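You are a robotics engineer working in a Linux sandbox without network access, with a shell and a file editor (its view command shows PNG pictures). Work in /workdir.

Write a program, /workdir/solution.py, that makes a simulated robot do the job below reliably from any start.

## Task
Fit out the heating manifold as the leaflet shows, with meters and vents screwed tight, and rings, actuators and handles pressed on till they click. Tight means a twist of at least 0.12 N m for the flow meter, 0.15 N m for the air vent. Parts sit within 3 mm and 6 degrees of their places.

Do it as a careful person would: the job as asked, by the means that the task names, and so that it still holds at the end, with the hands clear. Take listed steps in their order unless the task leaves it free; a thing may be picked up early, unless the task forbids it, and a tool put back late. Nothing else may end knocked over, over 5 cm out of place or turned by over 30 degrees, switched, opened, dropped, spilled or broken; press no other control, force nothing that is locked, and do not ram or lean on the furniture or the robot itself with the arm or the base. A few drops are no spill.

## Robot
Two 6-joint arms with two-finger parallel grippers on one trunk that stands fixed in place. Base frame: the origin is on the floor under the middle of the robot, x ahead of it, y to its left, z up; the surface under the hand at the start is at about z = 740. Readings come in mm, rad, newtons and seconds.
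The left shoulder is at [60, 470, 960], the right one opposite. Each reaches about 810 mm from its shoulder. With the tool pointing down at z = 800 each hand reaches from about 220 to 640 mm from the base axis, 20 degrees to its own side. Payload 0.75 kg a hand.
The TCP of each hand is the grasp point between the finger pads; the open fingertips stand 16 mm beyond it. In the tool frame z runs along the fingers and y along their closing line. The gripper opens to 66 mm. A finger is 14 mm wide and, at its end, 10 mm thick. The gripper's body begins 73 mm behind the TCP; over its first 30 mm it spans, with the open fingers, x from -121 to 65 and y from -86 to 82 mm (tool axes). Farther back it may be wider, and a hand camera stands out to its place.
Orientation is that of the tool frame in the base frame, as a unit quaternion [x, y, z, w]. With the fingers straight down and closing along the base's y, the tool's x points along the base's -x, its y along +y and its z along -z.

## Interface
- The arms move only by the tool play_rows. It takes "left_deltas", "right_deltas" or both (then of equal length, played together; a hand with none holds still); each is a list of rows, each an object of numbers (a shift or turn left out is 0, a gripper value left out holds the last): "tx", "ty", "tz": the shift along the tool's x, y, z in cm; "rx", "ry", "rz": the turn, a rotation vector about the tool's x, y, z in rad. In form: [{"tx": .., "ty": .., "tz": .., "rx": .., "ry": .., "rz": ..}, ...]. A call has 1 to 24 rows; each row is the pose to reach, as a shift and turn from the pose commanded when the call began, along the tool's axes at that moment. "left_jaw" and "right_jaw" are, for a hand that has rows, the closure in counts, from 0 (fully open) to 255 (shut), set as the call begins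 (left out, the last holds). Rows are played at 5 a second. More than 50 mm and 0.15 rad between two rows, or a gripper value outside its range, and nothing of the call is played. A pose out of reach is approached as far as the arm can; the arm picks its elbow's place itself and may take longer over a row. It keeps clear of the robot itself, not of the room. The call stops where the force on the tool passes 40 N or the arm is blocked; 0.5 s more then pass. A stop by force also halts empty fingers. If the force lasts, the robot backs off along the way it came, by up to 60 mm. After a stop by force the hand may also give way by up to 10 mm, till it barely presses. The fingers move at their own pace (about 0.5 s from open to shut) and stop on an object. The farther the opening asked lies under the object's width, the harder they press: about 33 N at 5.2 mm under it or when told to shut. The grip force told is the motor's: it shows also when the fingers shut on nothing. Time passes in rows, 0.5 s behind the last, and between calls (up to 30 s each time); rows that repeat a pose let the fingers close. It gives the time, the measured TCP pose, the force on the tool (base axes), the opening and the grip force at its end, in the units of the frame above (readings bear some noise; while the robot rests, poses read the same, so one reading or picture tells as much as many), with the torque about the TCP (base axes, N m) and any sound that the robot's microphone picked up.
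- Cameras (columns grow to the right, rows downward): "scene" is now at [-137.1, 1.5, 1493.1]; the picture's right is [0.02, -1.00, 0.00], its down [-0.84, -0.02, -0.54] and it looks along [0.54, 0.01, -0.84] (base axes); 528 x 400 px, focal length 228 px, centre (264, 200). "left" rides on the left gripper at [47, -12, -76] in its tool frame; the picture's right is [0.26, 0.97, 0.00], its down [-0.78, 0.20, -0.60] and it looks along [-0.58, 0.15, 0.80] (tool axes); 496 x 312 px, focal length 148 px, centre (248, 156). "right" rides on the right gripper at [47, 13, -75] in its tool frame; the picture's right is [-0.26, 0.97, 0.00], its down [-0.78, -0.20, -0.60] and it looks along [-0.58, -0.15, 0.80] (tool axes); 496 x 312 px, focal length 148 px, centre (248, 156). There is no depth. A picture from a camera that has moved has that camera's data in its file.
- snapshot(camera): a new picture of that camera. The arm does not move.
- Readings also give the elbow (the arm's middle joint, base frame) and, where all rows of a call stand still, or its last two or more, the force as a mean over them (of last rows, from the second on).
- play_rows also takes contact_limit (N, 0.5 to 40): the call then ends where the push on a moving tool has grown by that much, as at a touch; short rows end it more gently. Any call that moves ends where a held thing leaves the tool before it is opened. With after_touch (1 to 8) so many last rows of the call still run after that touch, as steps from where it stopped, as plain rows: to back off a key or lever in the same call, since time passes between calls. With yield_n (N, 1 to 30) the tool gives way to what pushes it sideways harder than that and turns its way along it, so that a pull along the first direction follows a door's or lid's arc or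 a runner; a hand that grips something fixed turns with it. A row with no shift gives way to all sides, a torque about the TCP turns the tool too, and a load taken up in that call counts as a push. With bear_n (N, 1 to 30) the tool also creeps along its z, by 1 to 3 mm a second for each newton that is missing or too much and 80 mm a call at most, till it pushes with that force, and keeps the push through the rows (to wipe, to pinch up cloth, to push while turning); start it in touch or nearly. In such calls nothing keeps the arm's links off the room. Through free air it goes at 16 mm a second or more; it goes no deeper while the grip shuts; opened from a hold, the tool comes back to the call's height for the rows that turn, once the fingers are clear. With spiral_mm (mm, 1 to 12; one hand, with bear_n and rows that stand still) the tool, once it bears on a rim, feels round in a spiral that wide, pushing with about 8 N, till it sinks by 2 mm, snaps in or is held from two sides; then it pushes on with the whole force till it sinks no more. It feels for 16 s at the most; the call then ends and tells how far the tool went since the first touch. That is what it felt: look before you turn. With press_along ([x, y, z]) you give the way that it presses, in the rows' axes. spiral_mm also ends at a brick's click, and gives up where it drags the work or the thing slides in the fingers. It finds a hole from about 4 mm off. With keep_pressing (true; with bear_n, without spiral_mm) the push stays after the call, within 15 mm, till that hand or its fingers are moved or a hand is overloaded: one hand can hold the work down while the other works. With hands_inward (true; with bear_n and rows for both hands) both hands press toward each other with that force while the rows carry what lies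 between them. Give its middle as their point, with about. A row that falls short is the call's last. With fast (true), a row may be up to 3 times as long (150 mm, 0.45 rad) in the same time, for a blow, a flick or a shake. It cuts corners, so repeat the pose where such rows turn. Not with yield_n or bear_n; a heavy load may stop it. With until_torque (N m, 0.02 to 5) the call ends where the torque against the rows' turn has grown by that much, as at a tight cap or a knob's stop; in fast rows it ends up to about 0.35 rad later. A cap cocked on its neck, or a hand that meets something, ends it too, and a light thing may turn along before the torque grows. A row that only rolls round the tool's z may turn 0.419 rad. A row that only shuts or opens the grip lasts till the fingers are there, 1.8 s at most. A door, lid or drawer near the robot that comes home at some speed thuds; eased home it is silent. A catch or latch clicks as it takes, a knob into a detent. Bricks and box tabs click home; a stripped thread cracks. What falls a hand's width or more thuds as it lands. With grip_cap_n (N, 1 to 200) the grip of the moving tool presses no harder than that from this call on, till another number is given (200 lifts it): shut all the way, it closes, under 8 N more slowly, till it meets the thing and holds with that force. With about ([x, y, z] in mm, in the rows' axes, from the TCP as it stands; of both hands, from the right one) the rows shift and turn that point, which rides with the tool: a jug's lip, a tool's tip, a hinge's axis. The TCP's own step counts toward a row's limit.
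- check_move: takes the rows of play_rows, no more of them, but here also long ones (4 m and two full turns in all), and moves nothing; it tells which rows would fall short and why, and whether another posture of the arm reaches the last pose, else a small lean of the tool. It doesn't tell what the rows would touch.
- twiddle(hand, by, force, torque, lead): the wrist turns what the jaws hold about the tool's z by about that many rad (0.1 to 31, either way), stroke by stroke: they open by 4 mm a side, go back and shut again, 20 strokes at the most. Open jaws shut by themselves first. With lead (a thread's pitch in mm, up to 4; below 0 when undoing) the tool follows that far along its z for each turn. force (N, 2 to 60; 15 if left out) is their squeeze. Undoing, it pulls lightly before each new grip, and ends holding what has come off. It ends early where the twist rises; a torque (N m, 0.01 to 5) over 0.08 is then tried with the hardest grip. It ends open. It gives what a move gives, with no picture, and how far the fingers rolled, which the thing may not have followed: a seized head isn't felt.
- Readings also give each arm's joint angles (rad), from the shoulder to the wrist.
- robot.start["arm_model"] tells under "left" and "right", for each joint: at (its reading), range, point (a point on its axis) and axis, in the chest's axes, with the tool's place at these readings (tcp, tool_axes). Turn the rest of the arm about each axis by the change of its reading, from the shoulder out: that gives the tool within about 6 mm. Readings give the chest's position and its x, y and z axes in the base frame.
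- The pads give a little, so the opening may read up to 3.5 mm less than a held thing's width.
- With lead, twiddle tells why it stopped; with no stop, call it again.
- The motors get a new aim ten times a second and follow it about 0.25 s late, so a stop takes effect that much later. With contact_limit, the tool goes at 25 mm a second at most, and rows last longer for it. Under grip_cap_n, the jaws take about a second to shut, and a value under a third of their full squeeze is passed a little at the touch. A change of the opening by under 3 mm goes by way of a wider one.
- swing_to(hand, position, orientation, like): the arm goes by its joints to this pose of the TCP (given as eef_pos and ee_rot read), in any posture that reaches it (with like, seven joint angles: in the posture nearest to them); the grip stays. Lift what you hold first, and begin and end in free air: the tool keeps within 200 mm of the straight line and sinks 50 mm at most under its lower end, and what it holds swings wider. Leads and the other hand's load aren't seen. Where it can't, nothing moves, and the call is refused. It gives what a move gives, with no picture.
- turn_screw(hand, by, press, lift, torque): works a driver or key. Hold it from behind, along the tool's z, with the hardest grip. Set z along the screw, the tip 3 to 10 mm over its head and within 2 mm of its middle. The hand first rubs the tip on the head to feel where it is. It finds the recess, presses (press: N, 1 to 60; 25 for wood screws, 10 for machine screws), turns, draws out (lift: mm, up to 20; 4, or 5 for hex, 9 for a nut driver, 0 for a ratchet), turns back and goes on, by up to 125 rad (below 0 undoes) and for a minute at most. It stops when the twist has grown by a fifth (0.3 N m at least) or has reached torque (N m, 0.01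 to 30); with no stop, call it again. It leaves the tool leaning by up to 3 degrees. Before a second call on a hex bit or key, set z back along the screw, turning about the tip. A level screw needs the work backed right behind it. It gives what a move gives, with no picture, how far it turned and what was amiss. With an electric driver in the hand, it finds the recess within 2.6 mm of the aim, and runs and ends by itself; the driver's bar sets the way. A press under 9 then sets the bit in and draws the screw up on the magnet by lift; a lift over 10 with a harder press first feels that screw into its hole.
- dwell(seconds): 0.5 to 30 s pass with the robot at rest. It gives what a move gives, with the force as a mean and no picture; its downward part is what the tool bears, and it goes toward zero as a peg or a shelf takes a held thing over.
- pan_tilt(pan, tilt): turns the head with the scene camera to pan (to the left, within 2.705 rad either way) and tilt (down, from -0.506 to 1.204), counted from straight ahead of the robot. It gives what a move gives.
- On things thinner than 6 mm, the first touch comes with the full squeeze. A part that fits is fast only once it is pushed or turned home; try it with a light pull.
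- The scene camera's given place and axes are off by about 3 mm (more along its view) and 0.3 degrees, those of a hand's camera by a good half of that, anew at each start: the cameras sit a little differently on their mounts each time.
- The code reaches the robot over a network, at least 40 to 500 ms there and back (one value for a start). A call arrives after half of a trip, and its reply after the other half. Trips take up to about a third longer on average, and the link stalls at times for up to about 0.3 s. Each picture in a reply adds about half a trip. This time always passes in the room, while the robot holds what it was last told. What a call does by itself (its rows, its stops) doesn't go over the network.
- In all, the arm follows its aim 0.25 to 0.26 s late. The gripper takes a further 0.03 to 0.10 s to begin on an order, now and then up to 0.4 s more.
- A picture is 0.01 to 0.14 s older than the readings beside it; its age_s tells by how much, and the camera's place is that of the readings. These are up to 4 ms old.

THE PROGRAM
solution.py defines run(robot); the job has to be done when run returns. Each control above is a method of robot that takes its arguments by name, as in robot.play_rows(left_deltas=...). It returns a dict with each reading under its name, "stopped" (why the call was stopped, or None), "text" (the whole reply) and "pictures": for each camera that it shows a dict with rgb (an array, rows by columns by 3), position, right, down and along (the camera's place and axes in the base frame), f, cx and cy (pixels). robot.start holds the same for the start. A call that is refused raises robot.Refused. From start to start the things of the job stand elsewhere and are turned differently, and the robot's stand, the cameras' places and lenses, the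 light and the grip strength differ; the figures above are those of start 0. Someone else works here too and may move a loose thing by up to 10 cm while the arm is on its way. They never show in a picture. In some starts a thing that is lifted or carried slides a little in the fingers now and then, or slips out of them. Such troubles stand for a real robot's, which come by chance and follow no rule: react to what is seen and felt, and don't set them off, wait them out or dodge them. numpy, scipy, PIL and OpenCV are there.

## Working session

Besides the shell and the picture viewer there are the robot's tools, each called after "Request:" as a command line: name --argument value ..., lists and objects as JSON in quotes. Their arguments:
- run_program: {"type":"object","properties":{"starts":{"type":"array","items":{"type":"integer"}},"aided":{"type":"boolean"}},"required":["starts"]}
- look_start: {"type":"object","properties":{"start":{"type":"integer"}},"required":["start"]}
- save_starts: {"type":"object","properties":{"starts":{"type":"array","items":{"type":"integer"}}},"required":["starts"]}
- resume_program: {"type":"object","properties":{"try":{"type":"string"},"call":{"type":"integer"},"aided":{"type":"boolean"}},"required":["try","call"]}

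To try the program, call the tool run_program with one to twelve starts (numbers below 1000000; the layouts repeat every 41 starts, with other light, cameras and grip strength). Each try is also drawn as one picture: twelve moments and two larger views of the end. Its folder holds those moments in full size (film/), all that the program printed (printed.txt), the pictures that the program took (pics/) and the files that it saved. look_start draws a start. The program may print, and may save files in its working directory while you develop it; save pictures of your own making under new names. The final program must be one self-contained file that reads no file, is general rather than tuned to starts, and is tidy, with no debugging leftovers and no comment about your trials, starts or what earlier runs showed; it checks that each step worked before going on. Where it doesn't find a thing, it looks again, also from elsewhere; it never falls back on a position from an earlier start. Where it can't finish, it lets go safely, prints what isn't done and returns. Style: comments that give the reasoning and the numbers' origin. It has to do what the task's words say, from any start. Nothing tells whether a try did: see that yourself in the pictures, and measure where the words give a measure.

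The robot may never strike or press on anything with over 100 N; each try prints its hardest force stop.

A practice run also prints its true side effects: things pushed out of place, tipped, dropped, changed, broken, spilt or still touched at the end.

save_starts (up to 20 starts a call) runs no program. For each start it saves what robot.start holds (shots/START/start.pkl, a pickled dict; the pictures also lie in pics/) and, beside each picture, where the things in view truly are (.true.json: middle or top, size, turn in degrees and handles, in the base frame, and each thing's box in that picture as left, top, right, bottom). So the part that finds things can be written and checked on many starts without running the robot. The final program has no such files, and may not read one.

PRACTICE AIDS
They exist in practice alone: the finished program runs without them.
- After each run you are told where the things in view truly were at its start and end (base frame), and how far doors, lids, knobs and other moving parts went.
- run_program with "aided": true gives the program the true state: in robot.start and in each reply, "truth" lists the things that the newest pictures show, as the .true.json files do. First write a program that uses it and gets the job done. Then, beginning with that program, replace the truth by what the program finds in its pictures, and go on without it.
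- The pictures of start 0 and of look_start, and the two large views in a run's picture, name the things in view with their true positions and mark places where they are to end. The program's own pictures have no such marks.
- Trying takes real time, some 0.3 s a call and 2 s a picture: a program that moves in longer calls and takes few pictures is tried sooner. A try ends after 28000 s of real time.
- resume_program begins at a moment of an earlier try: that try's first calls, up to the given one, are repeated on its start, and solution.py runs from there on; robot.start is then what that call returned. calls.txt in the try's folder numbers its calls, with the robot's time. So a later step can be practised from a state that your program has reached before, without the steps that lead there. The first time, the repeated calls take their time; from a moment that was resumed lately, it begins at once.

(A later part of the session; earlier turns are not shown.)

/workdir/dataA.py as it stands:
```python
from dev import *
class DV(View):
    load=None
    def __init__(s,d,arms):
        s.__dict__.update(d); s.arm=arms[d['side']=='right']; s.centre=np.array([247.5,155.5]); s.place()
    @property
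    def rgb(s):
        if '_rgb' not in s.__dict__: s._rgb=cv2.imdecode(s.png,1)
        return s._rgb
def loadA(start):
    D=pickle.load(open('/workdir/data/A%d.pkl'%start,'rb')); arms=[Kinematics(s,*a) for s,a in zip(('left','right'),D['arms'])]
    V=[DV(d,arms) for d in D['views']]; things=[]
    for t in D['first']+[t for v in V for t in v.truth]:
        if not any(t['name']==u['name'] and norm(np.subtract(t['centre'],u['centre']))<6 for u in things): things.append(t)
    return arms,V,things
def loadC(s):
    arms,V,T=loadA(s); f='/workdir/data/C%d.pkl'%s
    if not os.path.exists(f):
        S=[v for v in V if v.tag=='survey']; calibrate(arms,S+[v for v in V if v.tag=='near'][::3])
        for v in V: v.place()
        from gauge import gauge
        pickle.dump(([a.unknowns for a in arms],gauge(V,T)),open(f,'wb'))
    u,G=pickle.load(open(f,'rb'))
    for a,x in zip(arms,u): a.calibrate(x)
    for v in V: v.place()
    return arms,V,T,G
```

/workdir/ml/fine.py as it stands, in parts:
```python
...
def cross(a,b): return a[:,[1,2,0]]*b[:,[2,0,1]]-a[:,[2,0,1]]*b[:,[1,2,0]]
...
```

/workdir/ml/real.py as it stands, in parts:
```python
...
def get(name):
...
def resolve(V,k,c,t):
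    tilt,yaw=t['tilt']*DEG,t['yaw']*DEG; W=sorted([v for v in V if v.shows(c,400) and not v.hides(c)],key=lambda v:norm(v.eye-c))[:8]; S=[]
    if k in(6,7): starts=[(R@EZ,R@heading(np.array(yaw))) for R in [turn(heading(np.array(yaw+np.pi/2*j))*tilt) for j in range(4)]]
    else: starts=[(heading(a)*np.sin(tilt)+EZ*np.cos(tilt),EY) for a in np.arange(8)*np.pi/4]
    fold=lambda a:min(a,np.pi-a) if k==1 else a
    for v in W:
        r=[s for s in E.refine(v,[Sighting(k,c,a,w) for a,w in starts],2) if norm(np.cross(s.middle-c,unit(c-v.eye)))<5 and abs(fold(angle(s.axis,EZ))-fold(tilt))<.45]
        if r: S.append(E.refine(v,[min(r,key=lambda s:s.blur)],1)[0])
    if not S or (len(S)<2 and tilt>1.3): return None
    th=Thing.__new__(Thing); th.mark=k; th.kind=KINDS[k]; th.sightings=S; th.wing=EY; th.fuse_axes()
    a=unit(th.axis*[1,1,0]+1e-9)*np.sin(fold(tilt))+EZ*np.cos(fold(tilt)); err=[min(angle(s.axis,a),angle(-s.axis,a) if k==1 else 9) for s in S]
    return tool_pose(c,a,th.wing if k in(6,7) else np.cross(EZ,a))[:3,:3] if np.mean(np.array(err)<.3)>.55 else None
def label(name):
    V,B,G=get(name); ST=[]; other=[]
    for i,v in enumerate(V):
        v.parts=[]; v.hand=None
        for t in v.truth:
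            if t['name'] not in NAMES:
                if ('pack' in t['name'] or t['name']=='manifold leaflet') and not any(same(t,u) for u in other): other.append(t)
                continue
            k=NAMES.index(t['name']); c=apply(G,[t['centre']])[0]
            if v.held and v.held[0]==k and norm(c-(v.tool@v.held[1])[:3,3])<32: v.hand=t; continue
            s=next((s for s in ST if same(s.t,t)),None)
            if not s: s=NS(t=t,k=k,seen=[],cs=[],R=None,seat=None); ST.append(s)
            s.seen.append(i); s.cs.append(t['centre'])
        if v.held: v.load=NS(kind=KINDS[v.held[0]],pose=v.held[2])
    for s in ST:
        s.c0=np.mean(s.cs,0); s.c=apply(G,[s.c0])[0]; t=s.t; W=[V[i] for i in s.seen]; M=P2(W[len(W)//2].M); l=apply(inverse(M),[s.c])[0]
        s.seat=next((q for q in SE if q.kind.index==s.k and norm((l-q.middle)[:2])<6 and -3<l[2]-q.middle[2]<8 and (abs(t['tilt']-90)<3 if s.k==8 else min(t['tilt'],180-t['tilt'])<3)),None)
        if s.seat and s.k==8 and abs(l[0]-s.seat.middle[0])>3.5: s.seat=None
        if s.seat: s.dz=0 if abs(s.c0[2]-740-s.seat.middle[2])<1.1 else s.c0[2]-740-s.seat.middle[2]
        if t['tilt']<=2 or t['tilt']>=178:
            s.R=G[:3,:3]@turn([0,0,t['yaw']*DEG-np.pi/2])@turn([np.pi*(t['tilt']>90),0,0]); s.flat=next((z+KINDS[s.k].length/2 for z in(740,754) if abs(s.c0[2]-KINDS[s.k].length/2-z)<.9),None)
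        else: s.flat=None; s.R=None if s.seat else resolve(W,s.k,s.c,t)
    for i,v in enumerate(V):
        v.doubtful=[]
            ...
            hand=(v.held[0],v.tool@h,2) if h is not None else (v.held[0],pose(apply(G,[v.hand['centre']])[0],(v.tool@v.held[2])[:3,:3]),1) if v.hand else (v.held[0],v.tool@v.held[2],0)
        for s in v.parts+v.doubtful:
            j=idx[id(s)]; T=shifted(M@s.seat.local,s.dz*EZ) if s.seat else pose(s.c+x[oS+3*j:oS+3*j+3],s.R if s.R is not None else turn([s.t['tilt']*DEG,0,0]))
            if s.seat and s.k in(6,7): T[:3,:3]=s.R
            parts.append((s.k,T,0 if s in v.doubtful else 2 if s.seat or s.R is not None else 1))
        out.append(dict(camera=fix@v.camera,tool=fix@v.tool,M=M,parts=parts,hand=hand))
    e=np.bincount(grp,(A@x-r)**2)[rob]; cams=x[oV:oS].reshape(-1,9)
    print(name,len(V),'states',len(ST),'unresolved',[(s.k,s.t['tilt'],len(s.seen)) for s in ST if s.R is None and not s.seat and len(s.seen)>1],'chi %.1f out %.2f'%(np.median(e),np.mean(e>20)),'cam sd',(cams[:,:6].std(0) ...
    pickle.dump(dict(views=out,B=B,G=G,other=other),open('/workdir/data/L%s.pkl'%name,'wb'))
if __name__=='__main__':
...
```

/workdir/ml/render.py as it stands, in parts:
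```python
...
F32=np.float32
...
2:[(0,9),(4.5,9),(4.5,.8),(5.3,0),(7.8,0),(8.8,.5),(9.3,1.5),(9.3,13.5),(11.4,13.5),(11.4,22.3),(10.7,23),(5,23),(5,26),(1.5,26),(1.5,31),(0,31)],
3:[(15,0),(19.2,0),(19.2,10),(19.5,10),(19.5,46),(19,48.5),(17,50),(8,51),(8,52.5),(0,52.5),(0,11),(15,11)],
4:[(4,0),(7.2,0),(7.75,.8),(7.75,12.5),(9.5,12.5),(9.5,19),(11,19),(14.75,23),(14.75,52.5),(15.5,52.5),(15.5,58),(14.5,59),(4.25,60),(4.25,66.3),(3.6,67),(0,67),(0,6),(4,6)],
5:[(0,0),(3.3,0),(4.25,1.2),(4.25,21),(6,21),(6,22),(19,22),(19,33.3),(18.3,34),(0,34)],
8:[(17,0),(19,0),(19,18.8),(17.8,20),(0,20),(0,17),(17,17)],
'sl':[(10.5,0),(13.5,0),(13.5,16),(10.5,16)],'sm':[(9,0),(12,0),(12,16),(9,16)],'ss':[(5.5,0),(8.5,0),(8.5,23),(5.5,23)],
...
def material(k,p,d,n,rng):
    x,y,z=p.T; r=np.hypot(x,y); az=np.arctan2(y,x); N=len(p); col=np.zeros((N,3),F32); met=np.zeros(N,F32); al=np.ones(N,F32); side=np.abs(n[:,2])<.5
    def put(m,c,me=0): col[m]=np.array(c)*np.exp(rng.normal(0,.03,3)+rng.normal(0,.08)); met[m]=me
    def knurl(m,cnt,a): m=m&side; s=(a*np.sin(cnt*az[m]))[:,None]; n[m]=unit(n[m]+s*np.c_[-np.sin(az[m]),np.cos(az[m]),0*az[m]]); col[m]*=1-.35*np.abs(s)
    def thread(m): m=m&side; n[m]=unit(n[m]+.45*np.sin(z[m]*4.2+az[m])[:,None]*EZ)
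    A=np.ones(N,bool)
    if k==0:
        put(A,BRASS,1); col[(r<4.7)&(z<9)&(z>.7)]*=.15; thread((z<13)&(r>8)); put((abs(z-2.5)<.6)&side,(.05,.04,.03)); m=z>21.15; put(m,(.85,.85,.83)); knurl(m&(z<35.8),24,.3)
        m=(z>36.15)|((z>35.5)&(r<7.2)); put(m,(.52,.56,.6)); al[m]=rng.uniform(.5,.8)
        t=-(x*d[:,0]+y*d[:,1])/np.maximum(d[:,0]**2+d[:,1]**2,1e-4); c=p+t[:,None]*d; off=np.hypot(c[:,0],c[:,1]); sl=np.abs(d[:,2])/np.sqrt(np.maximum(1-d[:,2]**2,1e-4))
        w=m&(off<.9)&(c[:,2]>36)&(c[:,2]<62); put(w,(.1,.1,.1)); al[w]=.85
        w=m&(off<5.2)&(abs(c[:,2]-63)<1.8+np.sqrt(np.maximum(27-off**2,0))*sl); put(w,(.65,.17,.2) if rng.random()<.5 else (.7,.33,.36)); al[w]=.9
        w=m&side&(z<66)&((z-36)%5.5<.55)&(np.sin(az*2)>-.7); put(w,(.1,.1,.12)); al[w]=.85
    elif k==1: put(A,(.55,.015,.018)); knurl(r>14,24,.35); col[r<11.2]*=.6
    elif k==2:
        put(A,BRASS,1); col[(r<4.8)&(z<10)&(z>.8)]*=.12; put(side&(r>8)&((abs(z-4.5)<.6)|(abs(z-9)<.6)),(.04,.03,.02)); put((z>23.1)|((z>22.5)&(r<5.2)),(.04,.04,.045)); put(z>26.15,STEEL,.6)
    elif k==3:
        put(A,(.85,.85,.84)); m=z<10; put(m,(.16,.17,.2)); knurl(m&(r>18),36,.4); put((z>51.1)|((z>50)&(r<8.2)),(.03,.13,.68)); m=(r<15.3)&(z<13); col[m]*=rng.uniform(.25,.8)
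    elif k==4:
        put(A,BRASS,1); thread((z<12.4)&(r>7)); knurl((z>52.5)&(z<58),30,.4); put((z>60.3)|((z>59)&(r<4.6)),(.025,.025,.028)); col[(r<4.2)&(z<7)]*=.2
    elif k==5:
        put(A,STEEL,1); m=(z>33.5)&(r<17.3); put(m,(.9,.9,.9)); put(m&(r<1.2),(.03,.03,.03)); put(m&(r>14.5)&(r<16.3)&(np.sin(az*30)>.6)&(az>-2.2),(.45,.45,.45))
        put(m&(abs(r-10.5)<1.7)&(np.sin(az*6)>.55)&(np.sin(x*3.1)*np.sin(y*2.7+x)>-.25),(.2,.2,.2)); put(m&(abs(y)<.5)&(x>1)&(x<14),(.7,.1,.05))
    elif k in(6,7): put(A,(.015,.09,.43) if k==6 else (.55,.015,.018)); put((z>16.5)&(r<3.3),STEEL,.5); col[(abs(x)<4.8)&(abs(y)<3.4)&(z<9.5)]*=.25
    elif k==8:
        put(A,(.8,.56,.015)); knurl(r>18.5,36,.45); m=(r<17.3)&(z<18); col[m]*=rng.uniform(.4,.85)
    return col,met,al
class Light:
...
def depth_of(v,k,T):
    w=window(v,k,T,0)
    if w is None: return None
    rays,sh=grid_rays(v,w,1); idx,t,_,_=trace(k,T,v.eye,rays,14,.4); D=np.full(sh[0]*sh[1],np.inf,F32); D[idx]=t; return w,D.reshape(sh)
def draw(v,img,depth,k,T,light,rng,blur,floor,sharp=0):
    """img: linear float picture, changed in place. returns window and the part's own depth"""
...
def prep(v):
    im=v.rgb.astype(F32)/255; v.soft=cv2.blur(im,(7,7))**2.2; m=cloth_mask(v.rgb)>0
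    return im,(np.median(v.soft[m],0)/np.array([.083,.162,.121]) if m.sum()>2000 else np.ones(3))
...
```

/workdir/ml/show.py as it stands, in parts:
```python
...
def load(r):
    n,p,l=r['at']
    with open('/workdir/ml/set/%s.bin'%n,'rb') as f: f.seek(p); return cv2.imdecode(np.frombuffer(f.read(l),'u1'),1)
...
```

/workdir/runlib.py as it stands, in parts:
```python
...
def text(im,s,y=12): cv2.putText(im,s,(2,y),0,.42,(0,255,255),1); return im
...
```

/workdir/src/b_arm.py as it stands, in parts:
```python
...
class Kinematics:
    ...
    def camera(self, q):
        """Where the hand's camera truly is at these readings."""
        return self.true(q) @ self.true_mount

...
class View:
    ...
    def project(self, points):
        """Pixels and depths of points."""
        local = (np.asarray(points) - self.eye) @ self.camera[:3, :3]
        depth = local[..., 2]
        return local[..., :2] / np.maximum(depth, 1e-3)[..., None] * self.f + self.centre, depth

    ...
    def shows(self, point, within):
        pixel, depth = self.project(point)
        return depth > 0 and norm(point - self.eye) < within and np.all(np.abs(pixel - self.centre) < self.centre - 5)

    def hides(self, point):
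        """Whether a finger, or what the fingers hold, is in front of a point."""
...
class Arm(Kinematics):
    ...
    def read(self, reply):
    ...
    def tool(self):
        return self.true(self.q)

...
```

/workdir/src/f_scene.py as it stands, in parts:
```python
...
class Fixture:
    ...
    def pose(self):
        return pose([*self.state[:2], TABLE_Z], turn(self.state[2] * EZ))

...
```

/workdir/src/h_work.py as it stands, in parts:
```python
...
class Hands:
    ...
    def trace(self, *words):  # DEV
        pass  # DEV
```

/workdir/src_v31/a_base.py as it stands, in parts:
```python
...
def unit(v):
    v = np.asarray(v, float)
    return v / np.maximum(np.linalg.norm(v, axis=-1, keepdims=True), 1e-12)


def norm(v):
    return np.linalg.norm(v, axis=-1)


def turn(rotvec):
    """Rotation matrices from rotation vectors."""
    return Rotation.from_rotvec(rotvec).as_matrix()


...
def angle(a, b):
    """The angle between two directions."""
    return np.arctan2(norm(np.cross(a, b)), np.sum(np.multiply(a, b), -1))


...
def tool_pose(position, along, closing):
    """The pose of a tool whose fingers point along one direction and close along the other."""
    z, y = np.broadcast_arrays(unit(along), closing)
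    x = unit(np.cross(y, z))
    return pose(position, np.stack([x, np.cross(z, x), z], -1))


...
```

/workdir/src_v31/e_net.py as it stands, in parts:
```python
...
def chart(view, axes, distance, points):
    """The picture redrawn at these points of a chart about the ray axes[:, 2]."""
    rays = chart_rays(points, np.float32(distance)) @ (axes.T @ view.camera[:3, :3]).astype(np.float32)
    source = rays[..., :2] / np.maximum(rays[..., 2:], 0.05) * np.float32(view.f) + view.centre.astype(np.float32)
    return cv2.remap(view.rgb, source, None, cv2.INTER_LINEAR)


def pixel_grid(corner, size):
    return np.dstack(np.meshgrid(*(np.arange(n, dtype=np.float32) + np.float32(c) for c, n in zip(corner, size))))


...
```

```bash
cd /workdir; tail -1 ml/d2.log; pgrep -f det.py; cp ml/d2.pkl ml/D.pkl; cd ml; python - <<'E'
s=open('real.py').read()
s=s.replace("""    return tool_pose(c,a,th.wing if k in(6,7) else np.cross(EZ,a))[:3,:3] if np.mean(np.array(err)<.3)>.55 else None
""","""    if k in(3,8) and abs(tilt-np.pi/2)<.03:
        a=np.linalg.eigh(sum(np.trace(s.axis_weight)**.5*np.outer(s.axis,s.axis) for s in S))[1][:,2]; a=unit(a*[1,1,0]); a=a if a@th.axis>0 else -a; err=[min(angle(s.axis,a),angle(-s.axis,a)) for s in S]
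        if k==3:
            lum=lambda v,p:np.log(cv2.getRectSubPix(v.rgb,(3,3),tuple(map(float,v.project(p)[0]))).mean()+5); vote=0
            for v in W:
                n=unit(v.eye-c-a*((v.eye-c)@a))*19
                if abs(unit(v.eye-c)@a)<.75: vote+=np.clip(lum(v,c+n+a*19)-lum(v,c+n-a*21.5),-.6,.6)
            if abs(vote)<.4: return None
            a=a*np.sign(vote)
        else:
            key='%s %d %d'%(NAME,*t['centre'][:2]); d=SIGNS.get(key)
            if d is not None: a=a*np.sign(a@d)
            else: ASK.append(dict(key=key,a=a,ims=[crop(max(W,key=lambda v:g*unit(v.eye-c)@a),c,g*a) for g in(1,-1)]))
    return tool_pose(c,a,th.wing if k in(6,7) else np.cross(EZ,a))[:3,:3] if np.mean(np.array(err)<.3)>.55 else None
def crop(v,c,a):
    ray=unit(c-v.eye); d=unit(ray*(a@ray)-a+1e-6*EX); return text(chart(v,np.column_stack([np.cross(d,ray),d,ray]),norm(c-v.eye)*1.5,pixel_grid((-40,-40),(80,80))),'%d'%(100*(a@-ray)),76)
def episodes(V):
    \"\"\"a part held end for end shows in the true tilt\"\"\"
    i=0
    while i<len(V):
        j=i+1
        if V[i].held:
            while j<len(V) and V[j].held and V[j].held[0]==V[i].held[0] and norm(V[j].held[1][:3,3]-V[i].held[1][:3,3])<1e-6: j+=1
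            k=V[i].held[0]; ref=V[i].held[1][:3,2]; vote=0; F=pose(np.zeros(3),turn(np.pi*EY))
            for v in V[i:j]:
                if v.held[1][:3,2]@ref<0: v.held=(k,v.held[1]@F,v.held[2]@F)
                if v.hand: t=angle((v.tool@v.held[1])[:3,2],EZ)/DEG; vote+=min(abs(180-t-v.hand['tilt']),25)-min(abs(t-v.hand['tilt']),25)
            if k==8 and abs(vote)<30:
                key='%s held %d'%(NAME,V[i].call); vote=SIGNS.get(key)
                if vote is None:
                    v=V[i]; P=v.tool@v.held[1]; g=np.sign(P[:3,2]@(v.eye-P[:3,3])); im=crop(v,P[:3,3],g*P[:3,2]); ASK.append(dict(key=key,a=1.,ims=[im,0*im][::int(g)])); vote=1
                vote*=99
            if vote<-12 and k!=1:
                print('  end for end',k,V[i].call,round(vote))
                for v in V[i:j]: v.held=(k,v.held[1]@F,v.held[2]@F)
        i=j
SIGNS=pickle.load(open('/workdir/ml/signs.pkl','rb')) if os.path.exists('/workdir/ml/signs.pkl') else {}
""")
s=s.replace("""    for s in ST:
        s.c0=np.mean""","""    episodes(V)
    for s in ST:
        s.c0=np.mean""")
s=s.replace("""        label(name)
""","""        NAME,ASK=name,[]; label(name); pickle.dump(ASK,open('/workdir/data/ask%s.pkl'%name,'wb'))
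""")
open('real.py','w').write(s)
E
ls set | grep pkl | tr '\n' ' '; ls ../runs | grep -E "^03[0-3]" | tr '\n' ' '
A="031_start134 031_start135 031_start136 031_start137 031_start138 031_start139 031_start140 031_start223 031_start225 031_start228 031_start229 031_start232"
B=$(ls ../runs | grep -E "^03[23]" | tr '\n' ' ')
(python real.py $A > real31.log 2>&1 &); (python real.py $B > real33.log 2>&1 &); sleep 100; cat real31.log real33.log
```

```text
28000 2226 heat 0.857 fp 1.051 |R 3.5% 1.92 6.8 14.9 |S 5.1% 2.26 8.3 29.5 |M 6.5% 2.53 10.8 0.0  VAL heat 0.826 fp 1.144 |R 2.3% 2.05 6.8 15.3 |S 3.7% 2.16 8.5 25.2 |M 7.5% 2.65 10.2 0.0
R025_start104.pkl R025_start107.pkl R025_start108.pkl R025_start110.pkl R025_start118.pkl R025_start120.pkl R025_start124.pkl R025_start125.pkl R026_start101.pkl R026_start103.pkl R026_start107.pkl R026_start121.pkl R027_start126.pkl R027_start127.pkl R027_start128.pkl R027_start129.pkl R027_start130.pkl R027_start131.pkl R027_start132.pkl R027_start133.pkl S100.pkl S101.pkl S102.pkl S103.pkl S104.pkl S105.pkl S106.pkl S107.pkl S108.pkl S109.pkl S110.pkl S111.pkl S112.pkl S113.pkl S114.pkl S115.pkl S116.pkl S117.pkl S118.pkl S119.pkl S120.pkl S121.pkl S122.pkl S123.pkl S124.pkl S125.pkl 030_start126 030_start130 030_start131 031_start134 031_start135 031_start136 031_start137 031_start138 031_start139 031_start140 031_start223 031_start225 031_start228 031_start229 031_start232 032_start177 032_start178 033_start167 033_start168 033_start169 033_start171 033_start172 033_start173 033_start175 033_start179 033_start180 033_start269 033_start270 033_start273 031_start134 589 states 44 unresolved [] chi 0.2 out 0.00 cam sd [0.04 0.03 0.03 0.05 0.05 0.06] hand [ 0  0 25]
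031_start135 257 states 47 unresolved [(4, 89, 46)] chi 0.2 out 0.00 cam sd [0.03 0.04 0.04 0.06 0.06 0.04] hand [ 0  0 42]
031_start136 193 states 59 unresolved [] chi 0.2 out 0.00 cam sd [0.06 0.04 0.03 0.05 0.06 0.1 ] hand [ 0  0 58]
  end for end 3 858 -49
  end for end 3 896 -49
  end for end 3 1082 -34
  end for end 3 1383 -49
031_start137 393 states 103 unresolved [(3, 90, 2), (8, 97, 12)] chi 0.2 out 0.00 cam sd [0.04 0.04 0.03 0.06 0.07 0.05] hand [ 0  0 74]
  end for end 5 1607 -50
031_start138 405 states 90 unresolved [] chi 0.2 out 0.00 cam sd [0.04 0.04 0.03 0.06 0.06 0.06] hand [ 0  0 72]
  end for end 3 809 -23
  end for end 3 834 -49
  end for end 3 1684 -49
031_start139 524 states 45 unresolved [] chi 0.2 out 0.00 cam sd [0.04 0.04 0.03 0.06 0.07 0.05] hand [ 0  0 38]
031_start140 183 states 60 unresolved [] chi 0.1 out 0.00 cam sd [0.06 0.03 0.05 0.06 0.09 0.06] hand [ 0  0 55]
031_start223 205 states 89 unresolved [] chi 0.2 out 0.00 cam sd [0.03 0.04 0.03 0.05 0.06 0.06] hand [ 0  0 60]
031_start225 150 states 37 unresolved [] chi 0.2 out 0.00 cam sd [0.05 0.07 0.03 0.08 0.07 0.07] hand [ 0  0 22]
031_start228 116 states 28 unresolved [] chi 0.2 out 0.00 cam sd [0.04 0.02 0.03 0.04 0.05 0.04] hand [ 0  0 10]
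  end for end 5 1330 -25
031_start229 254 states 64 unresolved [] chi 0.3 out 0.00 cam sd [0.04 0.05 0.04 0.07 0.07 0.05] hand [ 0  0 49]
031_start232 92 states 25 unresolved [] chi 0.4 out 0.00 cam sd [0.09 0.07 0.06 0.08 0.12 0.1 ] hand [0 0 6]
032_start177 103 states 37 unresolved [] chi 0.4 out 0.00 cam sd [0.05 0.03 0.03 0.06 0.06 0.08] hand [ 0  0 22]
032_start178 129 states 34 unresolved [] chi 0.3 out 0.00 cam sd [0.03 0.02 0.03 0.04 0.05 0.05] hand [ 0  0 15]
033_start167 232 states 70 unresolved [(8, 90, 4)] chi 0.6 out 0.00 cam sd [0.07 0.06 0.04 0.07 0.08 0.11] hand [ 1  0 27]
033_start168 221 states 60 unresolved [(6, 90, 2)] chi 0.6 out 0.00 cam sd [0.08 0.04 0.05 0.09 0.1  0.08] hand [ 3  0 36]
  end for end 8 291 -49
  end for end 8 310 -50
  end for end 8 326 -50
033_start169 283 states 44 unresolved [(8, 109, 6), (8, 108, 9), (2, 81, 30), (3, 88, 33), (8, 90, 27)] chi 0.6 out 0.04 cam sd [0.08 0.08 0.03 0.05 0.06 0.14] hand [ 0  0 26]
033_start171 225 states 56 unresolved [(1, 90, 39), (4, 91, 4)] chi 0.5 out 0.00 cam sd [0.04 0.04 0.04 0.06 0.07 0.06] hand [ 1  0 28]
033_start172 241 states 58 unresolved [] chi 0.5 out 0.00 cam sd [0.05 0.04 0.04 0.06 0.07 0.07] hand [ 0  0 30]
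033_start173 218 states 66 unresolved [] chi 0.4 out 0.00 cam sd [0.04 0.03 0.03 0.04 0.06 0.07] hand [ 1  0 35]
033_start175 226 states 56 unresolved [(8, 117, 3), (8, 117, 27), (8, 90, 2)] chi 0.5 out 0.00 cam sd [0.04 0.04 0.04 0.05 0.06 0.07] hand [ 4  0 32]
```

```bash
cd /workdir/ml; sleep 30; tail -n +14 real33.log; cat > cmp2.py <<'E'
from gen import *
import real,sys
from e_net import chart,pixel_grid
rng=np.random.default_rng(1); C={}
for name in sys.argv[2:]:
    V=real.get(name)[0]; A=pickle.load(open('/workdir/data/L%s.pkl'%name,'rb')); best={}
    for v,l in zip(V,A['views']):
        v.camera=l['camera']; v.eye=v.camera[:3,3]
        for k,P,f in l['parts']:
            c=P[:3,3]
            if f==2 and v.shows(c,230) and not v.hides(c) and abs(v.project(c)[0]-[248,156]).max()<130:
                s=P[:3,2]@unit(c-v.eye)
                if s>.4: key=(k,name,*(c//20)); best[key]=min(best.get(key,(9e9,)),(norm(c-v.eye)+30*rng.random(),v,P),key=lambda x:x[0])
    for key,b in best.items(): C.setdefault(key[0],[]).append(b)
rows=[]
for k in map(int,sys.argv[1].split(',')):
    r1,r2=[],[]
    for _,v,P in sorted(C.get(k,[]),key=lambda b:b[0])[:10]:
        c=P[:3,3]; ray=unit(c-v.eye); d=unit(ray*(P[:3,2]@ray)-P[:3,2]); cut=lambda:chart(v,np.column_stack([np.cross(d,ray),d,ray]),norm(c-v.eye)*(2.4 if k in(2,8) else 1.6),pixel_grid((-60,-60),(120,120)))
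        r1.append(cut()); im,white=prep(v); Tp=P@pose(np.zeros(3),turn(np.pi/2*EZ)) if k in(6,7) else P; m=np.zeros((312,496),'u1'); w,D=depth_of(v,k,Tp); m[w]=np.isfinite(D); keep=v.rgb
        im=cv2.inpaint(v.rgb,cv2.dilate(m,np.ones((7,7))),3,cv2.INPAINT_TELEA).astype(F32)/255; draw(v,im,np.full((312,496),np.inf,F32),k,Tp,Light(rng,white),rng,.5,754,.3); v._rgb=np.clip(im*255,0,255).astype('u1'); r2.append(cut()); v._rgb=keep
    z=[np.zeros((120,120,3),'u1')]*(10-len(r1)); rows+=[np.hstack(r1+z),np.hstack(r2+z)]
cv2.imwrite('/workdir/o.png',np.vstack(rows)[...,::-1])
E
python cmp2.py 2,3,5,8 033_start167 033_start168 033_start171 033_start172 033_start173 033_start175 033_start179 033_start180 033_start269 033_start270 033_start273
```

```text
033_start180 250 states 58 unresolved [(8, 48, 2), (8, 47, 3), (8, 47, 3)] chi 0.5 out 0.00 cam sd [0.03 0.04 0.03 0.06 0.05 0.07] hand [ 3  0 39]
033_start269 210 states 63 unresolved [] chi 0.4 out 0.00 cam sd [0.05 0.04 0.03 0.06 0.08 0.07] hand [ 1  0 30]
033_start270 225 states 76 unresolved [(5, 90, 58)] chi 0.6 out 0.00 cam sd [0.05 0.04 0.04 0.06 0.08 0.07] hand [ 2  0 31]
033_start273 221 states 56 unresolved [(3, 90, 4)] chi 0.6 out 0.00 cam sd [0.09 0.07 0.05 0.11 0.12 0.11] hand [ 0  0 31]
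```

View /workdir/o.png

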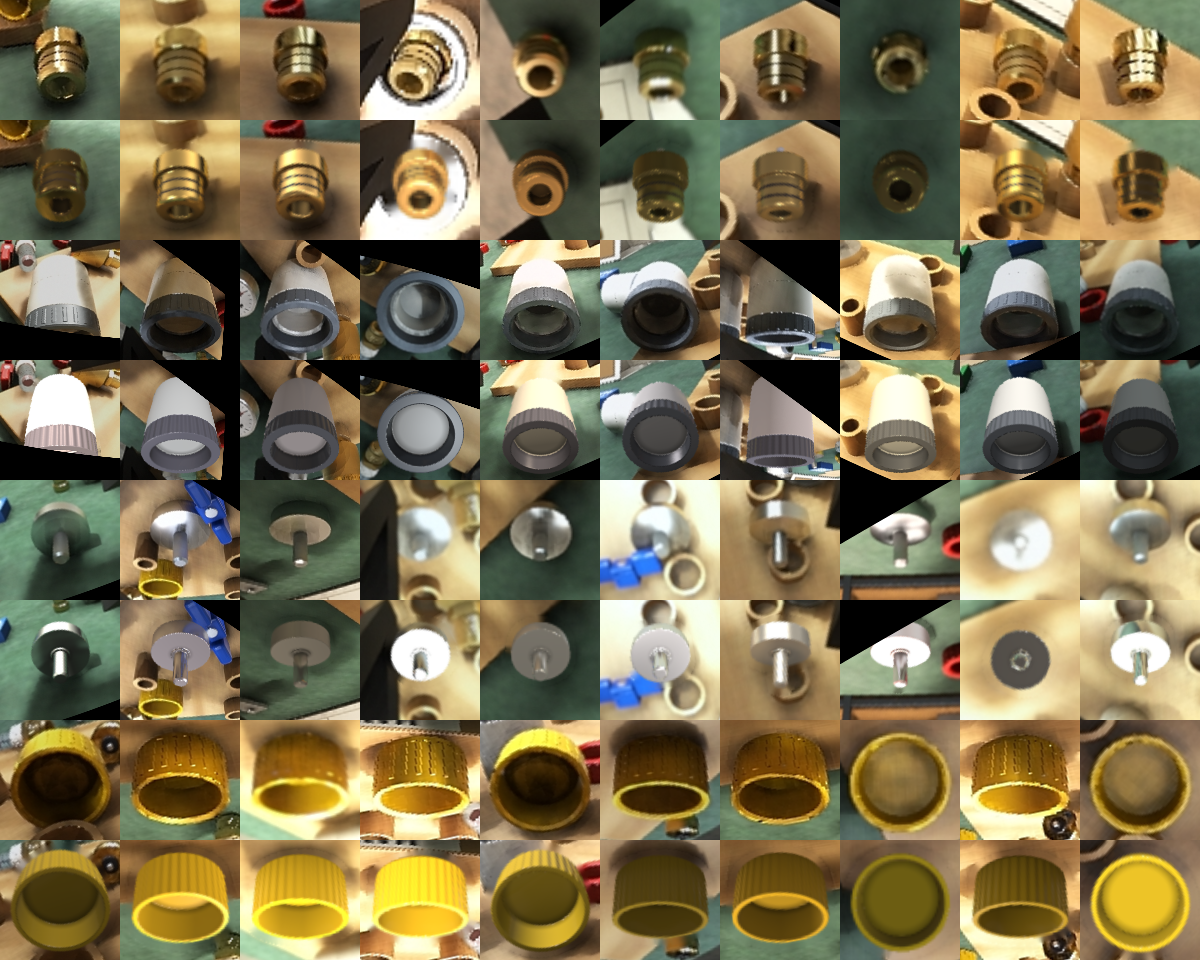

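```bash
cd /workdir/ml; python - <<'E'
s=open('render.py').read()
s=s.replace("3:[(15,0),(19.2,0),(19.2,10),(19.5,10),(19.5,46),(19,48.5),(17,50),(8,51),(8,52.5),(0,52.5),(0,11),(15,11)]","3:[(15.3,0),(18.8,0),(19.2,.6),(19.2,10),(19.5,10),(19.5,46),(19,48.5),(17,50),(8,51),(8,52.5),(0,52.5),(0,25),(14.5,25),(14.5,11),(15.3,10)]")
s=s.replace("8:[(17,0),(19,0),(19,18.8),(17.8,20),(0,20),(0,17),(17,17)]","8:[(16.7,0),(18.6,0),(19,.6),(19,18.8),(17.8,20),(0,20),(0,17),(16.4,17),(16.4,.5)]")
s=s.replace("m=(r<15.3)&(z<13); col[m]*=rng.uniform(.25,.8)","col[z<10]*=rng.uniform(.5,1.1); m=(r<15.8)&(z<27)&(z>.7); col[m]*=(np.exp(-z[m]*rng.uniform(.02,.13))*rng.uniform(.5,1))[:,None]; col[m&(z>24.5)]+=rng.uniform(0,.25)*rng.random()")
s=s.replace("put(A,STEEL,1); m=(z>33.5)","put(A,STEEL,1); m=(z<22.5)&(r>5)&(n[:,2]<-.7); n[m]=unit(n[m]+rng.uniform(0,.3)*np.c_[x[m],y[m],0*x[m]]/np.maximum(r[m],12)[:,None]); met[m]=rng.uniform(.6,1); m=(z>33.5)")
s=s.replace("put(A,(.8,.56,.015)); knurl(r>18.5,36,.45); m=(r<17.3)&(z<18); col[m]*=rng.uniform(.4,.85)",
"put(A,np.array([.8,.53,.008])*rng.uniform(.65,1)); col[(r>18.5)&side]*=rng.uniform(.55,1); knurl(r>18.5,36,rng.uniform(.1,.4)); col[(r>18.5)&side&(abs(np.sin(24*az))<.3)&(z>2)&(z<17.5)&(np.sin(z*1.3+az*50)>-.6)]*=rng.uniform(.3,.9)\n        m=(r<17)&(z<18)&(z>.6); dark=np.exp(rng.uniform(-2.3,-.4)); col[m]*=(dark**(.6+z[m]/30))[:,None]*[1,.9,1]; col[m&(z>16.5)]+=(rng.uniform(0,.3)*rng.random()*np.clip(1.3-r[m&(z>16.5)]/20,0,1))[:,None]*[1,.9,.6]")
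open('render.py','w').write(s)
E
python cmp2.py 3,5,8 033_start167 033_start168 033_start171 033_start172 033_start173 033_start175 033_start179 033_start180; cp ../o.png ../v/a.png
cat > ask.py <<'E'
from real import *
Q=[q for f in sorted(glob.glob('/workdir/data/ask*.pkl')) for q in pickle.load(open(f,'rb')) if q['key'] not in SIGNS]
if len(sys.argv)>1:
    flips=set(map(int,sys.argv[1].split(','))) if sys.argv[1]!='-' else set()
    for i,q in enumerate(Q): SIGNS[q['key']]=q['a']*(-1 if i in flips else 1)
    pickle.dump(SIGNS,open('signs.pkl','wb'))
else:
    ims=[text(np.hstack(q['ims']+[np.full((80,8,3),255,'u1')]),str(i)) for i,q in enumerate(Q)]; ims+=[0*ims[0]]*(-len(ims)%8)
    cv2.imwrite('/workdir/o.png',np.vstack([np.hstack(ims[i:i+8]) for i in range(0,len(ims),8)])[...,::-1]); print(len(Q))
E
python ask.py
```

```text
167
```

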